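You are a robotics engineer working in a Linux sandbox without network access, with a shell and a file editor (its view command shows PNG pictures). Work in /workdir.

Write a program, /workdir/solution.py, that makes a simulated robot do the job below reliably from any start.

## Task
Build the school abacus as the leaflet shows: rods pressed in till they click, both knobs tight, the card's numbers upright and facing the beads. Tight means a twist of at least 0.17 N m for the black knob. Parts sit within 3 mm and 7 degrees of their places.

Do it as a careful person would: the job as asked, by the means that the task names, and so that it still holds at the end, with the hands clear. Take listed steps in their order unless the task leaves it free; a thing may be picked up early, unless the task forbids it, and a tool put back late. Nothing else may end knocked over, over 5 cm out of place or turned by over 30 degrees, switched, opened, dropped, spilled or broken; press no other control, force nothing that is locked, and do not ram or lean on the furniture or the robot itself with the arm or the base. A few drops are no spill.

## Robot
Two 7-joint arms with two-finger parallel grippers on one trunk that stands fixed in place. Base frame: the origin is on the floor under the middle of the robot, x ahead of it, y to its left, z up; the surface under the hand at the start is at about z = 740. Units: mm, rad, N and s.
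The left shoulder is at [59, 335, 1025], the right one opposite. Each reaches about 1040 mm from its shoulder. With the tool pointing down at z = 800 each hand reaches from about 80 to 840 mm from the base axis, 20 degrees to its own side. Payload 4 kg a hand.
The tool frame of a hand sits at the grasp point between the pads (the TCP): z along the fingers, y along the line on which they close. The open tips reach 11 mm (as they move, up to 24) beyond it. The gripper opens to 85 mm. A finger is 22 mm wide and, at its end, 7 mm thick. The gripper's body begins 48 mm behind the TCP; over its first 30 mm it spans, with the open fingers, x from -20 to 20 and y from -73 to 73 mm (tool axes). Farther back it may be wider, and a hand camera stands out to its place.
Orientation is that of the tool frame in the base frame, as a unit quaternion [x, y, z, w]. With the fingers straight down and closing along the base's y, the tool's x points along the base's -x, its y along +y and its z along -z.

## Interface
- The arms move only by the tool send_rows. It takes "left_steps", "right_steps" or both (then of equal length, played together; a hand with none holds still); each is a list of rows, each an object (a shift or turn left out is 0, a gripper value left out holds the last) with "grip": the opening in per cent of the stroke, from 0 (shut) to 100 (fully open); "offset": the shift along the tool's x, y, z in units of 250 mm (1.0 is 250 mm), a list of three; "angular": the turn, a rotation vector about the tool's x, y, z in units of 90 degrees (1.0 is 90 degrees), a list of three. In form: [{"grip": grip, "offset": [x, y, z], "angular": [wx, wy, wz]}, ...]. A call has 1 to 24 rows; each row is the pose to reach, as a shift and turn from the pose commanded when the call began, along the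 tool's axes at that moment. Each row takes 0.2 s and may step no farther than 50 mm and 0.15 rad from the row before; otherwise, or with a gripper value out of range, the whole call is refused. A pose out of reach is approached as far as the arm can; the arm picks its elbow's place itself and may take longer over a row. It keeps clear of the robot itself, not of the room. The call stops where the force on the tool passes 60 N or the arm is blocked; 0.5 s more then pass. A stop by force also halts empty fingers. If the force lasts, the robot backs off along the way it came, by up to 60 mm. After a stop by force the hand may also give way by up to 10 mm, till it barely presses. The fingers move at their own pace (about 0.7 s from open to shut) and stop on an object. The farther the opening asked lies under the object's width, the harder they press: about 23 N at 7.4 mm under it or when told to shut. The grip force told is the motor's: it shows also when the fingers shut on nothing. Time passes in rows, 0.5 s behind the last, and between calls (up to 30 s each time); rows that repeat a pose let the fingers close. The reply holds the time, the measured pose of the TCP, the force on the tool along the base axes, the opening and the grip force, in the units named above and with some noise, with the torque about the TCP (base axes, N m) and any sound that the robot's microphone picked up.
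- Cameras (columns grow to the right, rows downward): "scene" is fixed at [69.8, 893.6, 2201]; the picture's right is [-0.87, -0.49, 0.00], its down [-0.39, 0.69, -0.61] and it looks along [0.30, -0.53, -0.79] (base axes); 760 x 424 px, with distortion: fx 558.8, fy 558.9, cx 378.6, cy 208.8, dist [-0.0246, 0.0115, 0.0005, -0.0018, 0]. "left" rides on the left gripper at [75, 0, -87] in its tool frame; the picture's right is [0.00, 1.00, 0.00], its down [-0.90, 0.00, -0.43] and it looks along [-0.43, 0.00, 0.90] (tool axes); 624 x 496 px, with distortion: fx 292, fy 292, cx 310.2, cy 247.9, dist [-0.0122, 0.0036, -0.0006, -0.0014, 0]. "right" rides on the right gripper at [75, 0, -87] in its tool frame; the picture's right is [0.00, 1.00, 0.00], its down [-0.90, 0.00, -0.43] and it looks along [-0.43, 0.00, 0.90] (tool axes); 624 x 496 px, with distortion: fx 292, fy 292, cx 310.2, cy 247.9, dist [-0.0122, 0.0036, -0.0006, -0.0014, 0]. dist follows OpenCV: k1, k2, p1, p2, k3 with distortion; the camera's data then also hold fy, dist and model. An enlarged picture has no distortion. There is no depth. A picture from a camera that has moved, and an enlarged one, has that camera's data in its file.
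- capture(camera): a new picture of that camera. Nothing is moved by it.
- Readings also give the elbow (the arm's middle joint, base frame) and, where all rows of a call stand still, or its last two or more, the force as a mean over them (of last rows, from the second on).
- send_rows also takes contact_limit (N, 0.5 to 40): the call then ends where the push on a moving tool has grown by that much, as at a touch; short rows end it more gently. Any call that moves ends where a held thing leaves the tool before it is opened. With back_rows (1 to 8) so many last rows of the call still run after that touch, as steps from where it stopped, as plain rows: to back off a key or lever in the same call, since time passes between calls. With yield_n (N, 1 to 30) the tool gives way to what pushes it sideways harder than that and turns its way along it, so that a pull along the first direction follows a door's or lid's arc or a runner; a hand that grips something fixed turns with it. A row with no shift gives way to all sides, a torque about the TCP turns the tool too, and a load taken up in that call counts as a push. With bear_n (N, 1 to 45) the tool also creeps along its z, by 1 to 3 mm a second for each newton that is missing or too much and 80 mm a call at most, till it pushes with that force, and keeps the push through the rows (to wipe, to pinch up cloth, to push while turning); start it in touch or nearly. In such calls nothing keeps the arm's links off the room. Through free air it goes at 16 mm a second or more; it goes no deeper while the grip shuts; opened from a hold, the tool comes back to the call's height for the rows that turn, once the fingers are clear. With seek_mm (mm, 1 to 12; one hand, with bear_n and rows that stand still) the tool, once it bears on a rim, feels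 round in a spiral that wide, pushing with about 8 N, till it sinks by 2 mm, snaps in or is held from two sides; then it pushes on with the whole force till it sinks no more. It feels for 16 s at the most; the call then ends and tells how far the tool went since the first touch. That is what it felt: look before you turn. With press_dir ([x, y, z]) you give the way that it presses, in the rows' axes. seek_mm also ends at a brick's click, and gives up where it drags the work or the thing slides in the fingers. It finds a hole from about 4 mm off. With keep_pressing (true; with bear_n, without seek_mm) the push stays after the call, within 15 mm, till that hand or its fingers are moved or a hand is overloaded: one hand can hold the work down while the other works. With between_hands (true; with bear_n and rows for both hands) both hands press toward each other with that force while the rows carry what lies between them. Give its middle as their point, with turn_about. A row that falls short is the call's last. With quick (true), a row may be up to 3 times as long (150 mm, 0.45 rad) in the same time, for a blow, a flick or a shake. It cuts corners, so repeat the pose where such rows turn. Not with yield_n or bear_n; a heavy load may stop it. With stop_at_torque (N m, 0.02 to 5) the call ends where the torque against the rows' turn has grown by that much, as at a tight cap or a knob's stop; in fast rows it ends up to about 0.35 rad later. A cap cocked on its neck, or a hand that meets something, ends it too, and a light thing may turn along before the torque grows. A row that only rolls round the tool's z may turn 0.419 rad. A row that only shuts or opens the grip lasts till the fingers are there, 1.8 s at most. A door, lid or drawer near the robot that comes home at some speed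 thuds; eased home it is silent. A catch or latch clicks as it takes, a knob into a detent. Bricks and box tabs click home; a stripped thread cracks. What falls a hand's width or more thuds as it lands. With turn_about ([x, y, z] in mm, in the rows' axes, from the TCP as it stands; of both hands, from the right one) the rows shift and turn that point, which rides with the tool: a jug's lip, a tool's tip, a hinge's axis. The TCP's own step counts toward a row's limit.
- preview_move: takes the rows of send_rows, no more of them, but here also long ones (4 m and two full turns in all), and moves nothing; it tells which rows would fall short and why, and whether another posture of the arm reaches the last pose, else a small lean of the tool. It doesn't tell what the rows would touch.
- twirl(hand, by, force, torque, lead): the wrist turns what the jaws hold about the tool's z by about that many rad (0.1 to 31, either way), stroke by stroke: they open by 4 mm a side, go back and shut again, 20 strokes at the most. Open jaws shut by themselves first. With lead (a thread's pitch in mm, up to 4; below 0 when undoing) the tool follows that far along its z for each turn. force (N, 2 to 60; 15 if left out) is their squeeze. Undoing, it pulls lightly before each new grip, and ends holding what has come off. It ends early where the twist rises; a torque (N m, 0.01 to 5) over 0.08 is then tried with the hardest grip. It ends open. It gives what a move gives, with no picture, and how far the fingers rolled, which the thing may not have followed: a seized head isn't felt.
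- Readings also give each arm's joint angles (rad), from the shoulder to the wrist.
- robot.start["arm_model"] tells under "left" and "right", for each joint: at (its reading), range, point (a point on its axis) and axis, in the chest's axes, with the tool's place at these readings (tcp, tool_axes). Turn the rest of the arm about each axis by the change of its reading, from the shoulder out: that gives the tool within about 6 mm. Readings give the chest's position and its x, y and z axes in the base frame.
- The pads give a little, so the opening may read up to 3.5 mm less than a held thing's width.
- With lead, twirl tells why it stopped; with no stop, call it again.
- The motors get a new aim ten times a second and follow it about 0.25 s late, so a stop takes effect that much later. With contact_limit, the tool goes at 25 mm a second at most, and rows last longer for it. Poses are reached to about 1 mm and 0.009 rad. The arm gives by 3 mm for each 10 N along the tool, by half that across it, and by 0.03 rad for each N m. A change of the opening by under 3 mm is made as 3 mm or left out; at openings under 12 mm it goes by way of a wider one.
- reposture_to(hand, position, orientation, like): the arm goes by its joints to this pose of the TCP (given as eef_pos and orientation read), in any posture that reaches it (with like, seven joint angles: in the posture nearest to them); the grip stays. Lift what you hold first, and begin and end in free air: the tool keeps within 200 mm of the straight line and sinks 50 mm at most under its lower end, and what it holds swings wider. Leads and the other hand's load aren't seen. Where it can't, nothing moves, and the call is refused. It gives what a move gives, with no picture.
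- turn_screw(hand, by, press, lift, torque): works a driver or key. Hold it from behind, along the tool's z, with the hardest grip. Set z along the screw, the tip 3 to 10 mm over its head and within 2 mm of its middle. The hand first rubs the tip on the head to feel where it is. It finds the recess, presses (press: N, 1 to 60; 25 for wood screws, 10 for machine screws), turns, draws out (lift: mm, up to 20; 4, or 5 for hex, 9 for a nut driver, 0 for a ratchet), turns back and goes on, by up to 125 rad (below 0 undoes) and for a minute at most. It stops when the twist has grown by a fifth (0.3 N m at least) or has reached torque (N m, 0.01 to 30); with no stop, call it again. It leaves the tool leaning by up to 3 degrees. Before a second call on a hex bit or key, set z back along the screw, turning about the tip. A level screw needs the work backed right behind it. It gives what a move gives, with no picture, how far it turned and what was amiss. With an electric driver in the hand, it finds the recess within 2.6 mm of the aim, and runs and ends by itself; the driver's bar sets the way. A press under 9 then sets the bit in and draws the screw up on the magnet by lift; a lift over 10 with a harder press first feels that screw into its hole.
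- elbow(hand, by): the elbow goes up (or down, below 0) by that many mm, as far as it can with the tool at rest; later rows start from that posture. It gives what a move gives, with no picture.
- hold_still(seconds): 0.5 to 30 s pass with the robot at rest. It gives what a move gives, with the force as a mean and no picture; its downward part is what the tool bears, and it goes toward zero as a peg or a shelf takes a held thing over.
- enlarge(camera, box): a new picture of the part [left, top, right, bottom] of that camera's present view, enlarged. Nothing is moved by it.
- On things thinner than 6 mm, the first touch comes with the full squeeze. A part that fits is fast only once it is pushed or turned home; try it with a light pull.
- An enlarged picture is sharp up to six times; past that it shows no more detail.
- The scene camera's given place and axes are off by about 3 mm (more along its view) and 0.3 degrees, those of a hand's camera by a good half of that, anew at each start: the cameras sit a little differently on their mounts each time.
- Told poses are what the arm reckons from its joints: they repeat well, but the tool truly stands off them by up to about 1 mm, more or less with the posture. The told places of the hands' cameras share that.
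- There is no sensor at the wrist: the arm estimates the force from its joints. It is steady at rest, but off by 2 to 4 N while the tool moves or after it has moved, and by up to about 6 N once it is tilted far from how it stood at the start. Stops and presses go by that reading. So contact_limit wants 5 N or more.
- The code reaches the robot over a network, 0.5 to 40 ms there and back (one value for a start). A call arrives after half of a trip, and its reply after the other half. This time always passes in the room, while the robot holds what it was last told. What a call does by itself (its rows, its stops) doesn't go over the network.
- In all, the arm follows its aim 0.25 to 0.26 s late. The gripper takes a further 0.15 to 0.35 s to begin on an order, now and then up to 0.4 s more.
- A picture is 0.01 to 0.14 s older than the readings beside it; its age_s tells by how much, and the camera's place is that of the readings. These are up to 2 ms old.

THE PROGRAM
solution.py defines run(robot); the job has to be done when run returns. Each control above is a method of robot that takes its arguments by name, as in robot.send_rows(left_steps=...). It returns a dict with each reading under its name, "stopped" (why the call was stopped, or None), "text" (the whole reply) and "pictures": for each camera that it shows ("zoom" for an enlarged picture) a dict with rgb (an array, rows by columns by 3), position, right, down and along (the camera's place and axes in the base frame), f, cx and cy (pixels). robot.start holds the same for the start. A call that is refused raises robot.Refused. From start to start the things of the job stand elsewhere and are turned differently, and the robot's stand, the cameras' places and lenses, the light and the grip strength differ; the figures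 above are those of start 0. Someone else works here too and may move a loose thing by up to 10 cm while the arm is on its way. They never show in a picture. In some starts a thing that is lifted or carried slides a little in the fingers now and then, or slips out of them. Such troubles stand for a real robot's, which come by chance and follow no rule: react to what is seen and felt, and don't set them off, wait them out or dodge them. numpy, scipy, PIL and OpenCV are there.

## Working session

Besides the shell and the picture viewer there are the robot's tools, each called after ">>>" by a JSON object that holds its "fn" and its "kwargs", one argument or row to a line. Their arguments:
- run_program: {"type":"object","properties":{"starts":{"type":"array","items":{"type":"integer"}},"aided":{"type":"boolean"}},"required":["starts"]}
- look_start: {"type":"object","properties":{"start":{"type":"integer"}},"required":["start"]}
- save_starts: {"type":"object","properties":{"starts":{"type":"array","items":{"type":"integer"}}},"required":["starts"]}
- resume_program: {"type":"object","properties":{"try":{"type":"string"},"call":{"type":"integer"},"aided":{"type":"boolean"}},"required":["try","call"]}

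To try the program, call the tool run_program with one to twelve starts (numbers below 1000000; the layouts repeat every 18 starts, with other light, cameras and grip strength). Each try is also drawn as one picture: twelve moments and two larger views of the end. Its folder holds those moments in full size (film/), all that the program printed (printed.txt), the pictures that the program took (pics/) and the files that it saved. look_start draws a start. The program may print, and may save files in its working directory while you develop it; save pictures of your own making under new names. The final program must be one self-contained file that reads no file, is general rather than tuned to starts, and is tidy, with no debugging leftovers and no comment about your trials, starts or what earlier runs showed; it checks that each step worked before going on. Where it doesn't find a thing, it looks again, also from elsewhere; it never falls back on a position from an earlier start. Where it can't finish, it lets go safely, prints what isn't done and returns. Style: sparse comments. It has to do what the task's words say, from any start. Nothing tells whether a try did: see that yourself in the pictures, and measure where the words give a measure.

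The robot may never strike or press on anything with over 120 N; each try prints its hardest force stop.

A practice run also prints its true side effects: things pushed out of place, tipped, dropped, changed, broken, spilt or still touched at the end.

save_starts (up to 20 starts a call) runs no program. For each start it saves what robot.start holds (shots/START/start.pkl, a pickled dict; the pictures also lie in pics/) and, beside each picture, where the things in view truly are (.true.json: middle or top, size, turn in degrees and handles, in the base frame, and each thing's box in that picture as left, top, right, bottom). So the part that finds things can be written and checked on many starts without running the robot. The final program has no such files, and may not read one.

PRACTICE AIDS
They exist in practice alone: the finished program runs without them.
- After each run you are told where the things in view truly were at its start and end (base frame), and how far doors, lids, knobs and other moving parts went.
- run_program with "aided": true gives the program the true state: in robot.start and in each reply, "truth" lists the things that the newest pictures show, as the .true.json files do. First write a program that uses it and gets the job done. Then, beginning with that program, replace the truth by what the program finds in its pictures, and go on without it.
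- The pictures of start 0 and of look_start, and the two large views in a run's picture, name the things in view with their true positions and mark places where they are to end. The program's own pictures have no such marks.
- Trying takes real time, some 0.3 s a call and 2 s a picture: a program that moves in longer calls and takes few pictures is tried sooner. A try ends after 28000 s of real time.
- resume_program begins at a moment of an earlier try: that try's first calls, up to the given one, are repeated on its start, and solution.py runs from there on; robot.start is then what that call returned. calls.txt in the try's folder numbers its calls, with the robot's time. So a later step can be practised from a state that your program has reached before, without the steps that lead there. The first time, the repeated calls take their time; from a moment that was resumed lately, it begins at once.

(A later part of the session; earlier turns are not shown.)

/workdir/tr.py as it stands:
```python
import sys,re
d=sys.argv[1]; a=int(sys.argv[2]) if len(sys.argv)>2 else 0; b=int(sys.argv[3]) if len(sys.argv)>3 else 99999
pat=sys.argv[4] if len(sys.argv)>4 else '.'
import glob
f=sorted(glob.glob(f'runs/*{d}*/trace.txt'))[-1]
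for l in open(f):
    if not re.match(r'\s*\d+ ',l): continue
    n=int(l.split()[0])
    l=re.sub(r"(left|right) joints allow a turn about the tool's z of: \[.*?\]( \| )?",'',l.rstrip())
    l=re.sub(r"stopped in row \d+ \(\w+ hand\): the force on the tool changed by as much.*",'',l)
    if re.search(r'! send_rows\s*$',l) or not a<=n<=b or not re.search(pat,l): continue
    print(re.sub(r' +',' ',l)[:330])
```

>>> {"fn": "run_program", "kwargs": {
  "starts": [54,64,67,58,59,65,57,60],
  "aided": true
}}

```text
start 54: the program ran to its end; ended at 1381 s after 529 calls; force stops 0; side effects: none; picture: runs/022_start54/film.png
truly, at the start (base frame, mm): red bead middle [553.0, 244.0, 759.0], turned -9.0 degrees; red bead middle [713.0, 293.0, 751.0], turned 56.0 degrees; red bead middle [411.0, 65.0, 753.0], turned -75.0 degrees; yellow bead middle [488.0, 336.0, 747.0], turned 134.0 degrees; yellow bead middle [656.0, 266.0, 759.0], turned 162.0 degrees; green bead middle [731.0, 212.0, 747.0], turned 38.0 degrees; green bead middle [401.0, 220.0, 747.0], turned 69.0 degrees; green bead middle [476.0, 234.0, 759.0], turned 78.0 degrees; green bead middle [648.0, 48.0, 759.0], turned 95.0 degrees; blue bead middle [398.0, 305.0, 747.0], turned -116.0 degrees; blue bead middle [631.0, 127.0, 759.0], turned 88.0 degrees; top rail middle [460.0, -60.0, 765.0], turned -90.0 degrees; number card middle [643.0, -330.0, 814.0], turned -90.0 degrees; steel rod middle [467.0, -261.0, 798.0], turned -90.0 degrees; steel rod middle [467.0, -307.0, 798.0], turned -90.0 degrees; steel rod middle [467.0, -354.0, 798.0], turned -90.0 degrees
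truly, at the end (base frame, mm): red bead middle [552.0, 12.0, 781.0], turned -21.0 degrees; red bead middle [552.0, 12.0, 795.0], turned 69.0 degrees; red bead middle [552.0, 12.0, 809.0], turned -12.0 degrees; yellow bead middle [551.0, -37.0, 795.0], turned 135.0 degrees; yellow bead middle [551.0, -37.0, 781.0], turned 118.0 degrees; green bead middle [552.0, -85.0, 823.0], turned 66.0 degrees; green bead middle [551.0, -85.0, 795.0], turned 23.0 degrees; green bead middle [551.0, -85.0, 781.0], turned 83.0 degrees; green bead middle [552.0, -85.0, 809.0], turned 96.0 degrees; blue bead middle [551.0, -133.0, 795.0], turned -158.0 degrees; blue bead middle [552.0, -133.0, 781.0], turned 50.0 degrees; top rail middle [551.0, -60.0, 850.0], turned -90.0 degrees; number card middle [587.0, -60.0, 822.0], turned -90.0 degrees; steel rod middle [552.0, 12.0, 806.0], turned -85.0 degrees; steel rod middle [552.0, -36.0, 806.0], turned -89.0 degrees; steel rod middle [552.0, -84.0, 806.0], turned -75.0 degrees
standing the green column's rod: the part has slipped out of the fingers
standing the green column's rod: the grip missed
threading red bead 3: it found no way there; nothing moved
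real 3971 sim 1380.7 calls 529

start 64: the program ran to its end; ended at 643 s after 369 calls; force stops 0; side effects: none; picture: runs/022_start64/film.png
truly, at the start (base frame, mm): red bead middle [614.0, 495.0, 747.0], turned -177.0 degrees; red bead middle [732.0, 265.0, 747.0], turned 8.0 degrees; red bead middle [494.0, 377.0, 759.0], turned 148.0 degrees; yellow bead middle [513.0, 259.0, 759.0], turned -147.0 degrees; yellow bead middle [713.0, 71.0, 753.0], turned 85.0 degrees; green bead middle [722.0, 443.0, 747.0], turned 74.0 degrees; green bead middle [508.0, 468.0, 759.0], turned -25.0 degrees; green bead middle [408.0, 146.0, 752.0], turned 109.0 degrees; green bead middle [460.0, 498.0, 747.0], turned -171.0 degrees; blue bead middle [593.0, 449.0, 759.0], turned -79.0 degrees; blue bead middle [697.0, 155.0, 759.0], turned -63.0 degrees; top rail middle [460.0, 90.0, 765.0], turned -90.0 degrees; number card middle [643.0, -180.0, 814.0], turned -90.0 degrees; steel rod middle [466.0, -111.0, 798.0], turned -90.0 degrees; steel rod middle [466.0, -157.0, 798.0], turned -90.0 degrees; steel rod middle [466.0, -204.0, 798.0], turned -90.0 degrees
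truly, at the end (base frame, mm): red bead middle [614.0, 495.0, 747.0], turned -177.0 degrees; red bead middle [732.0, 265.0, 747.0], turned 8.0 degrees; red bead middle [494.0, 377.0, 759.0], turned 148.0 degrees; yellow bead middle [513.0, 259.0, 759.0], turned -147.0 degrees; yellow bead middle [713.0, 71.0, 753.0], turned 85.0 degrees; green bead middle [722.0, 443.0, 747.0], turned 74.0 degrees; green bead middle [508.0, 468.0, 759.0], turned -25.0 degrees; green bead middle [408.0, 146.0, 752.0], turned 109.0 degrees; green bead middle [460.0, 498.0, 747.0], turned -171.0 degrees; blue bead middle [593.0, 449.0, 759.0], turned -79.0 degrees; blue bead middle [697.0, 155.0, 759.0], turned -63.0 degrees; top rail middle [460.0, 90.0, 765.0], turned -90.0 degrees; number card middle [646.0, -180.0, 814.0], turned -90.0 degrees; steel rod middle [553.0, 163.0, 807.0], turned -119.0 degrees; steel rod middle [553.0, 115.0, 807.0], turned 42.0 degrees; steel rod middle [553.0, 67.0, 806.0], turned -72.0 degrees
on purpose
standing the red column's rod: the rod is not in its hole
standing the red column's rod: the grip missed
the part has slipped out of the fingers
standing the red column's rod: the rod is not in its hole
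standing the yellow column's rod: on purpose
standing the yellow column's rod: the grip missed
on purpose
pressing in the green column's rod: the rod has not clicked
pressing in the green column's rod: the rod has not clicked
pressing in the green column's rod: the rod has not clicked
pressing in the green column's rod: the rod has not clicked
pressing in the green column's rod: the rod has not clicked
pressing in the green column's rod: the rod has not clicked
pressing in the green column's rod: the rod has not clicked
pressing in the green column's rod: the rod has not clicked
Not done: pressing in the green column's rod; pressing in the yellow column's rod; pressing in the red column's rod; threading red bead 1; threading red bead 2; threading red bead 3; threading yellow bead 1; threading yellow bead 2; threading green bead 1; threading green bead 2; threading green bead 3; threading green bead 4; threading blue bead 1; threading blue bead 2; fitting the top rail; tightening the right knob; tightening the left knob; standing the card in its slot
real 1357 sim 643.1 calls 369

start 67: the program ran to its end; ended at 2436 s after 1256 calls; force stops 0; side effects: none; picture: runs/022_start67/film.png
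truly, at the start (base frame, mm): red bead middle [429.0, 269.0, 759.0], turned 130.0 degrees; red bead middle [674.0, 313.0, 759.0], turned 104.0 degrees; red bead middle [499.0, 244.0, 759.0], turned 95.0 degrees; yellow bead middle [428.0, 363.0, 759.0], turned -178.0 degrees; yellow bead middle [632.0, 148.0, 759.0], turned -100.0 degrees; green bead middle [756.0, 255.0, 747.0], turned 127.0 degrees; green bead middle [443.0, 215.0, 759.0], turned 45.0 degrees; green bead middle [626.0, 364.0, 759.0], turned 59.0 degrees; green bead middle [715.0, 6.0, 753.0], turned -67.0 degrees; blue bead middle [411.0, 92.0, 753.0], turned -135.0 degrees; blue bead middle [540.0, 409.0, 747.0], turned -169.0 degrees; top rail middle [460.0, -10.0, 765.0], turned -90.0 degrees; number card middle [643.0, -280.0, 814.0], turned -90.0 degrees; steel rod middle [467.0, -211.0, 798.0], turned -90.0 degrees; steel rod middle [467.0, -257.0, 798.0], turned -90.0 degrees; steel rod middle [467.0, -304.0, 798.0], turned -90.0 degrees
truly, at the end (base frame, mm): red bead middle [552.0, 62.0, 795.0], turned 134.0 degrees; red bead middle [553.0, 62.0, 809.0], turned 104.0 degrees; red bead middle [552.0, 62.0, 781.0], turned 90.0 degrees; yellow bead middle [553.0, 15.0, 795.0], turned -171.0 degrees; yellow bead middle [553.0, 14.0, 781.0], turned -97.0 degrees; green bead middle [833.0, 247.0, 747.0], turned 129.0 degrees; green bead middle [553.0, -34.0, 795.0], turned 45.0 degrees; green bead middle [552.0, -35.0, 781.0], turned 55.0 degrees; green bead middle [553.0, -34.0, 809.0], turned 84.0 degrees; blue bead middle [411.0, 92.0, 753.0], turned -136.0 degrees; blue bead middle [540.0, 409.0, 747.0], turned -169.0 degrees; top rail middle [460.0, -10.0, 765.0], turned -90.0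 degrees; number card middle [646.0, -280.0, 814.0], turned -90.0 degrees; steel rod middle [552.0, 62.0, 806.0], turned -16.0 degrees; steel rod middle [552.0, 14.0, 806.0], turned -87.0 degrees; steel rod middle [552.0, -34.0, 806.0], turned -90.0 degrees
standing the red column's rod: on purpose
standing the red column's rod: the grip missed
standing the blue column's rod: on purpose
standing the blue column's rod: the grip missed
threading green bead 3: the part is no longer where it was
threading green bead 4: no such part could be taken
threading green bead 4: no such part could be taken
threading green bead 4: no such part could be taken
threading green bead 4: no such part could be taken
threading green bead 4: no such part could be taken
threading green bead 4: no such part could be taken
threading green bead 4: no such part could be taken
threading green bead 4: no such part could be taken
Not done: threading green bead 4; threading blue bead 1; threading blue bead 2; fitting the top rail; tightening the right knob; tightening the left knob; standing the card in its slot
real 4201 sim 2435.9 calls 1256

start 58: the program ran to its end; ended at 335 s after 164 calls; force stops 0; side effects: none; picture: runs/022_start58/film.png
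truly, at the start (base frame, mm): red bead middle [457.0, 233.0, 753.0], turned 77.0 degrees; red bead middle [779.0, 383.0, 747.0], turned -178.0 degrees; red bead middle [453.0, 478.0, 747.0], turned 68.0 degrees; yellow bead middle [701.0, 66.0, 759.0], turned 171.0 degrees; yellow bead middle [694.0, 188.0, 759.0], turned 83.0 degrees; green bead middle [732.0, 395.0, 759.0], turned 32.0 degrees; green bead middle [454.0, 121.0, 747.0], turned 28.0 degrees; green bead middle [584.0, 374.0, 759.0], turned -81.0 degrees; green bead middle [696.0, 464.0, 759.0], turned -54.0 degrees; blue bead middle [648.0, 383.0, 759.0], turned -97.0 degrees; blue bead middle [451.0, 315.0, 747.0], turned -56.0 degrees; top rail middle [510.0, 90.0, 765.0], turned -90.0 degrees; number card middle [693.0, -180.0, 814.0], turned -90.0 degrees; steel rod middle [516.0, -111.0, 798.0], turned -90.0 degrees; steel rod middle [516.0, -157.0, 798.0], turned -90.0 degrees; steel rod middle [516.0, -204.0, 798.0], turned -90.0 degrees
truly, at the end (base frame, mm): red bead middle [457.0, 233.0, 753.0], turned 77.0 degrees; red bead middle [779.0, 383.0, 747.0], turned -178.0 degrees; red bead middle [453.0, 478.0, 747.0], turned 68.0 degrees; yellow bead middle [701.0, 66.0, 759.0], turned 171.0 degrees; yellow bead middle [694.0, 188.0, 759.0], turned 83.0 degrees; green bead middle [732.0, 395.0, 759.0], turned 32.0 degrees; green bead middle [423.0, 183.0, 747.0], turned 25.0 degrees; green bead middle [584.0, 374.0, 759.0], turned -80.0 degrees; green bead middle [696.0, 464.0, 759.0], turned -54.0 degrees; blue bead middle [648.0, 383.0, 759.0], turned -96.0 degrees; blue bead middle [451.0, 315.0, 747.0], turned -56.0 degrees; top rail middle [510.0, 91.0, 765.0], turned -92.0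 degrees; number card middle [693.0, -180.0, 814.0], turned -90.0 degrees; steel rod middle [546.0, 20.0, 755.0], turned 17.0 degrees; black knob middle [559.0, -251.0, 761.0], turned 43.0 degrees
on purpose
standing the red column's rod: the rod is not in its hole
standing the red column's rod: the grip missed
standing the red column's rod: the fallen rod cannot be taken up
standing the red column's rod: the fallen rod cannot be taken up
standing the red column's rod: the fallen rod cannot be taken up
standing the red column's rod: the fallen rod cannot be taken up
standing the red column's rod: the fallen rod cannot be taken up
standing the red column's rod: the fallen rod cannot be taken up
Not done: standing the red column's rod; standing the yellow column's rod; standing the green column's rod; standing the blue column's rod; pressing in the blue column's rod; pressing in the green column's rod; pressing in the yellow column's rod; pressing in the red column's rod; threading red bead 1; threading red bead 2; threading red bead 3; threading yellow bead 1; threading yellow bead 2; threading green bead 1; threading green bead 2; threading green bead 3; threading green bead 4; threading blue bead 1; threading blue bead 2; fitting the top rail; tightening the right knob; tightening the left knob; standing the card in its slot
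real 531 sim 334.8 calls 164

start 59: the program ran to its end; ended at 1763 s after 815 calls; force stops 0; side effects: none; picture: runs/022_start59/film.png
truly, at the start (base frame, mm): red bead middle [657.0, 223.0, 759.0], turned -155.0 degrees; red bead middle [709.0, 447.0, 753.0], turned -83.0 degrees; red bead middle [472.0, 327.0, 759.0], turned -169.0 degrees; yellow bead middle [566.0, 535.0, 753.0], turned 178.0 degrees; yellow bead middle [544.0, 320.0, 759.0], turned -5.0 degrees; green bead middle [698.0, 530.0, 752.0], turned -120.0 degrees; green bead middle [639.0, 502.0, 759.0], turned 107.0 degrees; green bead middle [398.0, 313.0, 747.0], turned 99.0 degrees; green bead middle [639.0, 351.0, 759.0], turned -26.0 degrees; blue bead middle [388.0, 202.0, 747.0], turned -61.0 degrees; blue bead middle [514.0, 532.0, 752.0], turned 107.0 degrees; top rail middle [460.0, 140.0, 765.0], turned -90.0 degrees; number card middle [643.0, -130.0, 814.0], turned -90.0 degrees; steel rod middle [466.0, -61.0, 798.0], turned -90.0 degrees; steel rod middle [466.0, -107.0, 798.0], turned -90.0 degrees; steel rod middle [466.0, -154.0, 798.0], turned -90.0 degrees
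truly, at the end (base frame, mm): red bead middle [551.0, 210.0, 781.0], turned -151.0 degrees; red bead middle [551.0, 210.0, 809.0], turned -147.0 degrees; red bead middle [551.0, 210.0, 795.0], turned -168.0 degrees; yellow bead middle [551.0, 163.0, 795.0], turned 142.0 degrees; yellow bead middle [551.0, 162.0, 781.0], turned -6.0 degrees; green bead middle [551.0, 114.0, 823.0], turned 68.0 degrees; green bead middle [551.0, 115.0, 781.0], turned 113.0 degrees; green bead middle [551.0, 114.0, 809.0], turned 70.0 degrees; green bead middle [552.0, 115.0, 795.0], turned -20.0 degrees; blue bead middle [551.0, 68.0, 781.0], turned -80.0 degrees; blue bead middle [551.0, 68.0, 795.0], turned 97.0 degrees; top rail middle [551.0, 138.0, 850.0], turned -90.0 degrees; number card middle [586.0, 140.0, 822.0], turned -90.0 degrees; steel rod middle [551.0, 211.0, 806.0], turned -105.0 degrees; steel rod middle [551.0, 163.0, 806.0], turned -91.0 degrees; steel rod middle [551.0, 115.0, 806.0], turned 61.0 degrees
standing the green column's rod: on purpose
standing the green column's rod: the grip missed
standing the blue column's rod: on purpose
threading red bead 3: the bead is not on its rod
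threading red bead 3: the part is no longer where it was
threading green bead 1: the part does not go in
threading green bead 3: the bead is not on its rod
real 5809 sim 1762.6 calls 815

start 65: the program ran to its end; ended at 1995 s after 838 calls; force stops 0; side effects: none; picture: runs/022_start65/film.png
truly, at the start (base frame, mm): red bead middle [716.0, 107.0, 759.0], turned 83.0 degrees; red bead middle [729.0, 390.0, 759.0], turned 166.0 degrees; red bead middle [449.0, 220.0, 747.0], turned -1.0 degrees; yellow bead middle [749.0, 58.0, 759.0], turned -168.0 degrees; yellow bead middle [457.0, 328.0, 753.0], turned -84.0 degrees; green bead middle [793.0, 353.0, 747.0], turned 54.0 degrees; green bead middle [595.0, 298.0, 759.0], turned 66.0 degrees; green bead middle [716.0, 186.0, 759.0], turned -158.0 degrees; green bead middle [484.0, 441.0, 747.0], turned -108.0 degrees; blue bead middle [531.0, 352.0, 759.0], turned -6.0 degrees; blue bead middle [442.0, 122.0, 747.0], turned 94.0 degrees; top rail middle [510.0, 40.0, 765.0], turned -90.0 degrees; number card middle [693.0, -230.0, 814.0], turned -90.0 degrees; steel rod middle [517.0, -161.0, 798.0], turned -90.0 degrees; steel rod middle [517.0, -207.0, 798.0], turned -90.0 degrees; steel rod middle [517.0, -254.0, 798.0], turned -90.0 degrees
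truly, at the end (base frame, mm): red bead middle [602.0, 112.0, 809.0], turned 90.0 degrees; red bead middle [602.0, 112.0, 795.0], turned 170.0 degrees; red bead middle [602.0, 112.0, 781.0], turned -55.0 degrees; yellow bead middle [602.0, 64.0, 795.0], turned 156.0 degrees; yellow bead middle [602.0, 64.0, 781.0], turned 80.0 degrees; green bead middle [602.0, 16.0, 823.0], turned 68.0 degrees; green bead middle [602.0, 16.0, 781.0], turned 72.0 degrees; green bead middle [602.0, 16.0, 809.0], turned -159.0 degrees; green bead middle [602.0, 16.0, 795.0], turned -109.0 degrees; blue bead middle [602.0, -32.0, 781.0], turned -2.0 degrees; blue bead middle [602.0, -31.0, 795.0], turned 43.0 degrees; top rail middle [603.0, 40.0, 850.0], turned -90.0 degrees; number card middle [638.0, 41.0, 822.0], turned -90.0 degrees; steel rod middle [602.0, 113.0, 806.0], turned -90.0 degrees; steel rod middle [602.0, 65.0, 806.0], turned 75.0 degrees; steel rod middle [602.0, 17.0, 806.0], turned 27.0 degrees
standing the yellow column's rod: on purpose
standing the yellow column's rod: the grip missed
standing the yellow column's rod: the fallen rod cannot be taken up
on purpose
standing the green column's rod: the rod is not in its hole
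standing the green column's rod: the grip missed
the part has slipped out of the fingers
standing the green column's rod: the rod is not in its hole
threading green bead 3: the bead is not on its rod
threading green bead 4: the part has slipped out of the fingers
threading green bead 4: the part has slipped out of the fingers
threading green bead 4: the part has slipped out of the fingers
tightening the right knob: it found no way there; nothing moved
tightening the right knob: it found no way there; nothing moved
real 5411 sim 1994.7 calls 838

start 57: the program ran to its end; ended at 1187 s after 608 calls; force stops 0; side effects: bead red on the floor; picture: runs/022_start57/film.png
truly, at the start (base frame, mm): red bead middle [710.0, 96.0, 759.0], turned -39.0 degrees; red bead middle [799.0, 235.0, 747.0], turned -123.0 degrees; red bead middle [461.0, 163.0, 753.0], turned 77.0 degrees; yellow bead middle [631.0, 155.0, 759.0], turned -88.0 degrees; yellow bead middle [640.0, 294.0, 759.0], turned -170.0 degrees; green bead middle [770.0, 298.0, 747.0], turned -101.0 degrees; green bead middle [678.0, 246.0, 759.0], turned 87.0 degrees; green bead middle [524.0, 290.0, 759.0], turned 143.0 degrees; green bead middle [477.0, 394.0, 747.0], turned 162.0 degrees; blue bead middle [601.0, 384.0, 747.0], turned 59.0 degrees; blue bead middle [694.0, 302.0, 759.0], turned 17.0 degrees; top rail middle [510.0, -10.0, 765.0], turned -90.0 degrees; number card middle [693.0, -280.0, 814.0], turned -90.0 degrees; steel rod middle [517.0, -211.0, 798.0], turned -90.0 degrees; steel rod middle [517.0, -257.0, 798.0], turned -90.0 degrees; steel rod middle [517.0, -304.0, 798.0], turned -90.0 degrees
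truly, at the end (base frame, mm): red bead middle [601.0, 61.0, 781.0], turned -45.0 degrees; red bead middle [602.0, 62.0, 795.0], turned 163.0 degrees; yellow bead middle [631.0, 155.0, 759.0], turned -88.0 degrees; yellow bead middle [640.0, 294.0, 759.0], turned -170.0 degrees; green bead middle [770.0, 298.0, 747.0], turned -101.0 degrees; green bead middle [678.0, 246.0, 759.0], turned 87.0 degrees; green bead middle [524.0, 290.0, 759.0], turned 143.0 degrees; green bead middle [477.0, 394.0, 747.0], turned 162.0 degrees; blue bead middle [601.0, 384.0, 747.0], turned 59.0 degrees; blue bead middle [694.0, 302.0, 759.0], turned 17.0 degrees; top rail middle [510.0, -10.0, 765.0], turned -90.0 degrees; number card middle [695.0, -280.0, 814.0], turned -90.0 degrees; steel rod middle [601.0, 61.0, 806.0], turned -96.0 degrees; steel rod middle [602.0, 13.0, 806.0], turned 105.0 degrees; black knob middle [476.0, -376.0, 761.0], turned -70.0 degrees
standing the red column's rod: on purpose
standing the yellow column's rod: on purpose
standing the yellow column's rod: the grip missed
standing the blue column's rod: on purpose
standing the blue column's rod: the grip missed
standing the blue column's rod: the part has slipped out of the fingers
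standing the blue column's rod: the fallen rod cannot be taken up
standing the blue column's rod: the part has slipped out of the fingers
threading red bead 3: it found no way there; nothing moved
threading red bead 3: no red part is to be seen
threading red bead 3: no red part is to be seen
threading red bead 3: no red part is to be seen
threading red bead 3: no red part is to be seen
threading red bead 3: no red part is to be seen
threading red bead 3: no red part is to be seen
threading red bead 3: no red part is to be seen
Not done: threading red bead 3; threading yellow bead 1; threading yellow bead 2; threading green bead 1; threading green bead 2; threading green bead 3; threading green bead 4; threading blue bead 1; threading blue bead 2; fitting the top rail; tightening the right knob; tightening the left knob; standing the card in its slot
real 1963 sim 1186.7 calls 608

start 60: the program ran to its end; ended at 631 s after 314 calls; force stops 0; side effects: none; picture: runs/022_start60/film.png
truly, at the start (base frame, mm): red bead middle [606.0, 497.0, 759.0], turned 81.0 degrees; red bead middle [771.0, 492.0, 747.0], turned -155.0 degrees; red bead middle [527.0, 558.0, 747.0], turned 63.0 degrees; yellow bead middle [448.0, 466.0, 747.0], turned 68.0 degrees; yellow bead middle [733.0, 117.0, 759.0], turned -175.0 degrees; green bead middle [768.0, 363.0, 747.0], turned -169.0 degrees; green bead middle [708.0, 481.0, 759.0], turned 11.0 degrees; green bead middle [737.0, 216.0, 759.0], turned -162.0 degrees; green bead middle [458.0, 367.0, 753.0], turned -77.0 degrees; blue bead middle [459.0, 325.0, 752.0], turned -40.0 degrees; blue bead middle [654.0, 374.0, 759.0], turned 96.0 degrees; top rail middle [510.0, 140.0, 765.0], turned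 -90.0 degrees; number card middle [693.0, -130.0, 814.0], turned -90.0 degrees; steel rod middle [516.0, -61.0, 798.0], turned -90.0 degrees; steel rod middle [516.0, -107.0, 798.0], turned -90.0 degrees; steel rod middle [516.0, -154.0, 798.0], turned -90.0 degrees
truly, at the end (base frame, mm): red bead middle [606.0, 497.0, 759.0], turned 81.0 degrees; red bead middle [771.0, 492.0, 747.0], turned -155.0 degrees; red bead middle [527.0, 558.0, 747.0], turned 63.0 degrees; yellow bead middle [733.0, 117.0, 759.0], turned -175.0 degrees; green bead middle [768.0, 363.0, 747.0], turned -169.0 degrees; green bead middle [708.0, 481.0, 759.0], turned 11.0 degrees; green bead middle [737.0, 216.0, 759.0], turned -162.0 degrees; green bead middle [458.0, 367.0, 753.0], turned -77.0 degrees; blue bead middle [459.0, 325.0, 752.0], turned -40.0 degrees; blue bead middle [654.0, 374.0, 759.0], turned 96.0 degrees; top rail middle [509.0, 140.0, 765.0], turned -91.0 degrees; number card middle [693.0, -130.0, 814.0], turned -90.0 degrees; steel rod middle [514.0, 39.0, 755.0], turned 163.0 degrees; steel rod middle [516.0, -202.0, 798.0], turned -90.0 degrees; black knob middle [658.0, -200.0, 761.0], turned 78.0 degrees
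on purpose
standing the red column's rod: the rod is not in its hole
standing the red column's rod: the grip missed
standing the red column's rod: the grip missed
standing the red column's rod: the grip missed
standing the red column's rod: the grip missed
standing the red column's rod: the grip missed
standing the red column's rod: the grip missed
standing the red column's rod: the grip missed
Not done: standing the red column's rod; standing the yellow column's rod; standing the green column's rod; standing the blue column's rod; pressing in the blue column's rod; pressing in the green column's rod; pressing in the yellow column's rod; pressing in the red column's rod; threading red bead 1; threading red bead 2; threading red bead 3; threading yellow bead 1; threading yellow bead 2; threading green bead 1; threading green bead 2; threading green bead 3; threading green bead 4; threading blue bead 1; threading blue bead 2; fitting the top rail; tightening the right knob; tightening the left knob; standing the card in its slot
real 868 sim 630.5 calls 314
```

```bash
cd /workdir; n=$(grep -n "threading red bead 3" runs/022_start57/trace.txt | head -1 | cut -d: -f2 | awk '{print $1}'); python3 tr.py 022_start57 $n $((n+45)) | cut -c1-250 | head -60; echo; n=$(grep "threading red bead 3" runs/022_start54/trace.txt | head -1 | awk '{print $1}'); python3 tr.py 022_start54 $n $((n+60)) | cut -c1-250 | head -50
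```

```text
 312 625 count_beads pic312 -> 2
 312 625 attempt threading red bead 3 . red 3
 312 625 inspect l red(-139.9 173.8 -20.0)
 316 632 fit_thing pic314 -> red(-141.5 172.4 -21.6) t49/-180 err=[-1.1 -1.5 0.7] t49
 316 632 plan_relay = P[c3.4 G[r c1.7 (-154.6 172.3 -8.2) y0 l50 hold[-1.8 -0. 18.6] gap36] above (-18.7 -191.3 24.7) y-45 l0 sink 20]
 318 649 WRIST right [ 1.44 0.97 0.27 1.63 -1.96 -0.67 0.84] (-154.9 171.0 27.4)
 319 649 track pic319 -> . 0.53 d=[1.9 0.5 0. ]
 319 649 take G[r c1.7 (-154.7 171.7 -8.7) y0 l50 hold[-1.8 -0. 18.6] gap36] . 25
 321 652 grip = 0 -> 25.5 at (-155.2 172.0 -7.2) F[1.5 0.7 1.6]
 322 654 carry (-20.4 -192.5 24.2) y-45 l0
 322 654 untangle r
 325 657 REFUSED reposture_to it found no way there; nothing moved
 325 657 XX untangle Refused('it found no way there; nothing moved')
 325 657 XX carry Refused('it found no way there; nothing moved')
 325 657 put_back
 325 657 carry (-154.8 171.7 6.6) y0 l50 0.00
 325 657 untangle r
 328 659 REFUSED reposture_to it found no way there; nothing moved
 328 659 XX untangle Refused('it found no way there; nothing moved')
 328 659 XX carry Refused('it found no way there; nothing moved')
 335 691 lower = (-278.6 14.8 -8.7) z766.0 (asked 766.3) F[1.2 0.1 3. ] gap25.5
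 336 692 ! send_rows heard: thud
 336 692 grip = 36 -> 35.9 at (-278.6 14.7 -8.8) F[ 0.4 -0.7 2.6]
 337 693 untangle r
 343 712 count_beads pic343 -> 2
 343 712 survey -160 200
 345 715 survey 60 200
 347 718 survey 60 -200
 350 725 survey -160 -200
 352 728 survey_table = yellow(40.5 304.5 -20.5) yellow(31.9 162.6 -20.5) green(80.3 256.3 -20.5) green(-75.5 301.0 -20.5) green(-125.1 399.2 -20.5) blue(96.5 312.3 -20.5) blue(-3.2 390.7 -20.5) green(166.5 304.0 -20.5) knob(134.0 -242.0 -20.0) knob(
 352 728 survey -160 200
 355 734 survey 60 200
 357 736 survey 60 -200

 207 422 count_beads pic207 -> 2
 207 422 attempt threading red bead 3 . red 3
 207 422 inspect r red(-141.0 121.9 -20.2)
 211 429 fit_thing pic209 -> red(-140.9 124.7 -21.5) t51/179 err=[0.4 0.6 0.9] t51
 211 429 plan_relay = P[c3.0 G[r c1.6 (-154.0 124.8 -8.2) y-1 l50 hold[-1.7 0. 18.5] gap36] above (91.7 -20.4 24.7) y-15 l0 sink 20]
 212 439 WRIST right [ 1.58 0.88 0.37 2. -1.71 -0.57 0.43] (-154.4 124.7 26.2)
 213 439 track pic213 -> . 0.56 d=[-0.1 0.2 0. ]
 213 439 take G[r c1.6 (-154.0 124.8 -8.2) y-1 l50 hold[-1.7 0. 18.5] gap36] . 25
 215 442 grip = 0 -> 25.5 at (-154.3 124.9 -8.1) F[-0.3 2. -1.9]
 216 443 carry (91.7 -20.4 24.7) y-15 l0
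 216 443 untangle r
 219 446 REFUSED reposture_to it found no way there; nothing moved
 219 446 XX untangle Refused('it found no way there; nothing moved')
 219 446 XX carry Refused('it found no way there; nothing moved')
 219 446 put_back
 219 446 carry (-154.0 124.8 6.8) y-1 l50 0.00
 219 446 untangle r
 222 448 REFUSED reposture_to it found no way there; nothing moved
 222 448 XX untangle Refused('it found no way there; nothing moved')
 222 448 XX carry Refused('it found no way there; nothing moved')
 229 480 lower = (-216.2 51.9 -8.4) z766.0 (asked 766.2) F[ 0.9 2.7 -1.5] gap25.5
 230 481 grip = 36 -> 36.0 at (-216.2 51.9 -8.4) F[ 0.7 2.7 -1.8]
 231 482 untangle r
 237 501 count_beads pic237 -> 2
 237 501 survey -160 200
 239 504 survey 60 200
 241 506 survey 60 -200
 244 512 survey -160 -200
 246 515 survey_table = yellow(106.4 326.2 -20.2) yellow(-65.7 390.0 -20.2) green(100.6 104.2 -20.2) green(-75.6 294.0 -20.2) green(-151.6 275.9 -20.2) blue(82.6 184.2 -20.2) blue(-153.6 359.9 -20.2) green(176.5 268.3 -20.2) knob(28.0 -214.0 -20.0) k
 246 515 inspect r red(-192.0 48.0 -20.0)
 250 521 fit_thing pic248 -> red(-195.0 51.7 -27.0) t0/0 err=[0.1 0.7 0.4] t0
 252 524 orient = right [551.59 -59.36 774.4 ] -0.13
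 254 526 track pic254 -> . 0.55 d=[-0.3 -0.1 0. ]
 254 526 take G[r c0.1 (-194.6 51.6 -9.7) y-15 l0 hold[ 0. 0. 17.3] gap38] . 25
 256 530 grip = 0 -> 27.2 at (-194.3 51.5 -10.1) F[-0.1 1. 0.5]
 257 531 carry (-0.0 72.0 115.3) y45 l0
 258 535 feel_in 876.70 14 .
 259 535 HELD []
 261 539 lower = (0.4 72.0 84.7) z859.1 (asked 859.7) F[0.6 2. 0.5] gap27.2
 261 539 feel_in = (0.4 72.0 84.7)
 262 542 lower = (0.1 72.0 54.4) z828.8 (asked 829.0) F[0.5 0.7 1.2] gap27.2
 263 543 grip = 36 -> 36.5 at (-0.0 72.0 54.4) F[0.6 0.7 1.2]
 266 546 count_beads pic266 -> 3
 266 546 attempt threading yellow bead 1 . yellow 1
 266 546 inspect l yellow(106.6 326.4 -20.2)
```

```bash
cd /workdir; n=$(grep "threading green bead 3" runs/022_start67/trace.txt | head -1 | awk '{print $1}'); python3 tr.py 022_start67 $n $((n+150)) | grep -v "survey -\?[0-9]" | cut -c1-230 | head -70
```

```text
 315 587 count_beads pic315 -> 2
 315 587 attempt threading green bead 3 . green 3
 315 587 inspect l green(202.6 263.8 -20.0)
 319 595 fit_thing pic317 -> green(204.2 264.9 -27.0) t0/0 err=[ 0.3 -0.5 0.1] t0
 321 601 track pic321 -> . 0.01 d=[3.5 5.3 0. ]
 321 601 put_back
 323 609 WRIST right [-0.47 0.98 -1.07 2.26 -0.8 -0.39 1.78] (-81.8 -72.2 48.6)
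 324 609 count_beads pic324 -> 2
 324 609 untangle r
 337 632 survey_table = blue(-13.9 415.6 -20.2) blue(-140.3 101.8 -20.2) green(163.5 17.4 -20.2) knob(42.0 -360.0 -20.0) knob(-164.0 -288.0 -20.0)
 337 632 inspect r green(163.5 17.4 -20.2)
 341 639 fit_thing pic339 -> green(162.5 15.6 -20.0) t89/-156 err=[ 0.2 -0.1 1.4] t90
 341 639 plan_relay = P[c6.2 G[l c2.5 (153.8 15.7 -4.9) y-0 l40 hold[-3. -0. 17.1] gap38] above (-82.8 159.7 24.7) y-105 l-28 sink 20]
 344 655 track pic344 -> . 0.48 d=[ 0.1 -0.5 0. ]
 344 655 take G[l c2.5 (154.3 16.3 -4.7) y-0 l40 hold[-3. -0. 17.1] gap38] . 25
 346 658 grip = 0 -> 26.9 at (154.6 16.5 -5.4) F[ 1.1 1.5 -1.7]
 347 659 carry (-82.5 159.9 24.9) y-105 l-28
 350 667 lower = (-82.3 159.6 4.9) z779.0 (asked 779.1) F[ 0.5 -0.1 -0.7] gap26.9
 351 668 grip = 42 -> 42.3 at (-82.3 159.6 4.9) F[ 0.3 -0.1 -0.7]
 352 670 inspect l green(-79.6 169.9 -8.8)
 356 674 fit_thing pic354 -> green(-74.1 165.5 -15.0) t0/0 err=[ 0. -0.1 0.1] t180
 358 679 orient = left [552.77 -10.97 774.12] -0.08
 360 682 track pic360 -> . 0.56 d=[-0. -0.1 0. ]
 360 682 take G[l c0.1 (-75.0 165.8 2.3) y-120 l0 hold[ 0. 0. 17.3] gap38] . 25
 362 685 grip = 0 -> 26.9 at (-75.1 165.7 1.9) F[ 1.2 1.3 -0.8]
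 363 686 carry (0.0 -24.0 115.3) y-120 l0
 364 690 feel_in 876.42 14 .
 365 690 HELD []
 367 694 lower = (-0.0 -23.9 86.2) z860.3 (asked 859.4) F[-0.8 1.6 -0.6] gap25.5
 367 694 feel_in = (-0.0 -23.9 86.2)
 368 696 lower = (-0.1 -24.0 54.3) z828.4 (asked 828.7) F[-0.2 1.4 -0.1] gap25.5
 369 697 grip = 36 -> 36.4 at (-0.2 -24.5 54.5) F[ 0.3 0.8 -0.3]
 372 700 count_beads pic372 -> 3
 372 700 attempt threading green bead 4 . green 4
 383 721 inspect r green(164.0 -240.0 -20.0)
 387 733 fit_thing pic385 -> None
 387 733 inspect r green(162.0 -276.0 -20.0)
 391 740 fit_thing pic389 -> None
 403 762 inspect r green(162.0 -242.0 -20.0)
 407 774 fit_thing pic405 -> None
 407 774 inspect r green(162.0 -276.0 -20.0)
 411 781 fit_thing pic409 -> None
 423 802 inspect r green(162.0 -276.0 -20.0)
 427 813 fit_thing pic425 -> None
 427 813 inspect r green(162.0 -242.0 -20.0)
 431 820 fit_thing pic429 -> None
 443 842 inspect r green(162.0 -276.0 -20.0)
 447 852 fit_thing pic445 -> None
 447 852 inspect r green(164.0 -242.0 -20.0)
 451 859 fit_thing pic449 -> None
 463 881 inspect r green(162.0 -276.0 -20.0)
```

```bash
cd /workdir; f(){ n=$(grep "attempt $2" runs/022_start$1/trace.txt | head -1 | awk '{print $1}'); echo "== $1 $2"; python3 tr.py 022_start$1 $n $((n+$3)) | grep -v "survey -\?[0-9]\|HELD\|survey_table" | cut -c1-200 | tail -n +2; }; f 59 "threading red bead 3" 42; f 59 "threading green bead 1" 75;  f 59 "threading green bead 3" 45
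```

```text
== 59 threading red bead 3
 195 394 attempt threading red bead 2 . red 2
 195 394 attempt threading red bead 3 . red 3
 195 394 inspect l red(-76.0 188.0 -20.0)
 199 400 fit_thing pic197 -> red(-79.8 187.4 -15.0) t0/0 err=[-1.1 1.2 0.4] t0
 201 404 track pic201 -> . 0.55 d=[0.2 0.3 0. ]
 201 404 take G[l c0.1 (-79.8 187.4 2.3) y-75 l0 hold[ 0. 0. 17.3] gap38] . 25
 203 408 grip = 0 -> 27.5 at (-80.8 187.0 2.6) F[-1.6 -0.4 -0.2]
 204 409 carry (0.0 72.0 115.3) y-75 l0
 205 412 feel_in 876.72 14 .
 208 416 lower = (-0.3 71.7 85.0) z859.4 (asked 859.7) F[-1.9 0. 0.5] gap27.5
 208 416 feel_in = (-0.3 71.7 85.0)
 209 418 lower = (-0.3 71.8 54.2) z828.6 (asked 829.0) F[-2. -1.2 0.6] gap27.5
 210 419 grip = 36 -> 36.5 at (-0.3 71.8 54.2) F[-1.8 -1.2 0.7]
 213 422 count_beads pic213 -> 2
 213 422 put_back
 215 423 count_beads pic215 -> 2
 224 439 inspect l red(155.3 308.1 -19.7)
 229 448 fit_thing pic227 -> red(157.9 305.0 -21.1) t56/-2 err=[-1.3 0.6 0.3] t56
 229 448 plan_relay = P[c5.1 G[l c2.2 (157.7 305.0 -3.0) y-2 l20 hold[-6. 0. 17.1] gap36] above (102.4 48.9 25.4) y-105 l50 sink 20]
 231 453 track pic231 -> . 0.50 d=[-0. -0.3 0. ]
 231 453 take G[l c2.2 (157.7 305.0 -3.0) y-2 l20 hold[-6. 0. 17.1] gap36] . 25
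 233 456 grip = 0 -> 26.1 at (157.9 304.9 -3.3) F[-2.3 -0.9 0.3]
 234 458 carry (102.4 48.9 25.4) y-105 l50
 236 464 lower = (102.6 49.3 4.8) z779.2 (asked 779.9) F[-0.3 -0.9 2.2] gap26.1
 237 465 grip = 42 -> 41.5 at (103.0 48.5 4.9) F[-0.6 -0.5 1.8]
== 59 threading green bead 1
 331 624 attempt threading green bead 1 . green 1
 331 624 inspect l green(91.8 211.3 -20.0)
 335 631 fit_thing pic333 -> green(88.0 209.7 -15.0) t0/0 err=[-0.7 0.8 0.4] t0
 337 636 track pic337 -> . 0.52 d=[-0.3 -0.1 0. ]
 337 636 take G[l c0.1 (88.0 209.7 2.3) y-45 l0 hold[ 0. 0. 17.3] gap38] . 25
 339 640 grip = 0 -> 25.5 at (87.9 210.0 2.5) F[-1.4 -0.8 0.4]
 340 642 carry (0.0 -24.0 115.3) y-45 l0
 341 645 feel_in 876.72 14 .
 345 650 lower = (0.6 -23.9 97.4) z871.8 (asked 859.7) F[-1.7 -0.9 -0.1] gap24.9
 349 656 lower = (-4.5 -28.2 98.5) z872.9 (asked 859.7) F[-0.6 -0.6 0.8] gap24.9
 353 660 lower = (-0.9 -23.0 97.7) z872.1 (asked 855.9) F[-2.4 0.1 1.2] gap24.9
 357 665 lower = (0.8 -26.0 97.8) z872.2 (asked 855.9) F[-0.8 0.3 1.5] gap24.9
 361 669 lower = (-1.4 -24.1 97.6) z872.0 (asked 855.9) F[-0.8 -0.3 1.4] gap24.9
 365 674 lower = (0.4 -21.9 97.7) z872.1 (asked 855.9) F[-1.8 -1. 0.5] gap24.9
 369 678 lower = (-0.3 -26.4 98.3) z872.7 (asked 855.9) F[-1.3 -1.3 1.4] gap24.4
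 373 682 lower = (2.1 -24.1 97.7) z872.1 (asked 855.9) F[-1.2 0.6 1.4] gap24.4
 377 687 lower = (-3.1 -22.9 98.1) z872.5 (asked 855.9) F[-1.3 -0.4 1.6] gap24.4
 381 691 lower = (-0.6 -20.7 97.6) z872.0 (asked 855.9) F[-1.8 -1.1 1.9] gap24.4
 385 696 lower = (0.2 -27.1 98.4) z872.8 (asked 855.9) F[-1.7 -0.4 1. ] gap24.4
 389 700 lower = (3.7 -25.7 97.2) z871.6 (asked 855.9) F[-1.7 -0.5 0.2] gap24.4
 393 704 lower = (-2.4 -21.0 97.1) z871.5 (asked 855.9) F[-1.4 -0.7 2.3] gap24.4
 397 709 lower = (1.9 -26.9 98.0) z872.4 (asked 855.9) F[-2.2 -0.2 2. ] gap24.4
 397 709 XX feel_in Trouble('the part does not go in')
 397 709 put_back
 397 709 carry (88.0 209.7 17.3) y-45 l0 0.00
 399 715 lower = (87.7 210.1 2.2) z776.6 (asked 776.8) F[-1. -1.6 0.4] gap24.1
 400 716 grip = 38 -> 38.0 at (88.4 210.2 2.7) F[-1.3 -1. 0.1]
 403 718 count_beads pic403 -> 0
== 59 threading green bead 3
 433 774 attempt threading green bead 2 . green 2
 433 774 attempt threading green bead 3 . green 3
 433 774 inspect l green(96.6 214.0 -20.0)
 437 781 fit_thing pic435 -> green(91.9 212.6 -15.0) t0/0 err=[-1.4 0.8 0.4] t0
 439 785 track pic439 -> . 0.51 d=[-0. -0.4 0. ]
 439 785 take G[l c0.1 (91.9 212.6 2.3) y-45 l0 hold[ 0. 0. 17.3] gap38] . 25
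 441 788 grip = 0 -> 25.5 at (91.8 212.5 1.7) F[-1.8 -1.6 0.3]
 442 789 carry (0.0 -24.0 115.3) y-45 l0
 443 793 feel_in 876.72 14 .
 446 797 lower = (-0.3 -24.0 85.2) z859.6 (asked 859.7) F[-0.4 0.2 0.2] gap25.5
 446 797 feel_in = (-0.3 -24.0 85.2)
 447 799 lower = (0.2 -24.2 54.8) z829.2 (asked 829.0) F[-1.2 -1.1 1.2] gap25.5
 448 800 grip = 36 -> 36.8 at (0.2 -24.2 54.8) F[-1.2 -1.1 1.2]
 451 803 count_beads pic451 -> 2
 451 803 put_back
 453 804 count_beads pic453 -> 2
 462 820 inspect l green(-152.6 174.3 -19.7)
 467 831 fit_thing pic465 -> green(-153.2 173.7 -27.0) t0/0 err=[-1.3 1.2 0.4] t0
 469 834 orient = left [551.04 141.54 774.42] 0.25
 471 836 track pic471 -> . 0.48 d=[-0.1 -0.3 0. ]
 471 836 take G[l c0.1 (-153.5 173.3 -9.7) y0 l0 hold[ 0. 0. 17.3] gap38] . 25
 473 840 grip = 0 -> 27.5 at (-153.6 173.8 -8.9) F[-0.7 0.2 0.8]
 474 841 carry (0.0 -24.0 115.3) y-30 l0
 475 844 feel_in 876.72 14 .
 478 849 lower = (0.1 -24.5 85.8) z860.2 (asked 859.7) F[-0.8 -0.1 0.5] gap27.5
 478 849 feel_in = (0.1 -24.5 85.8)
```

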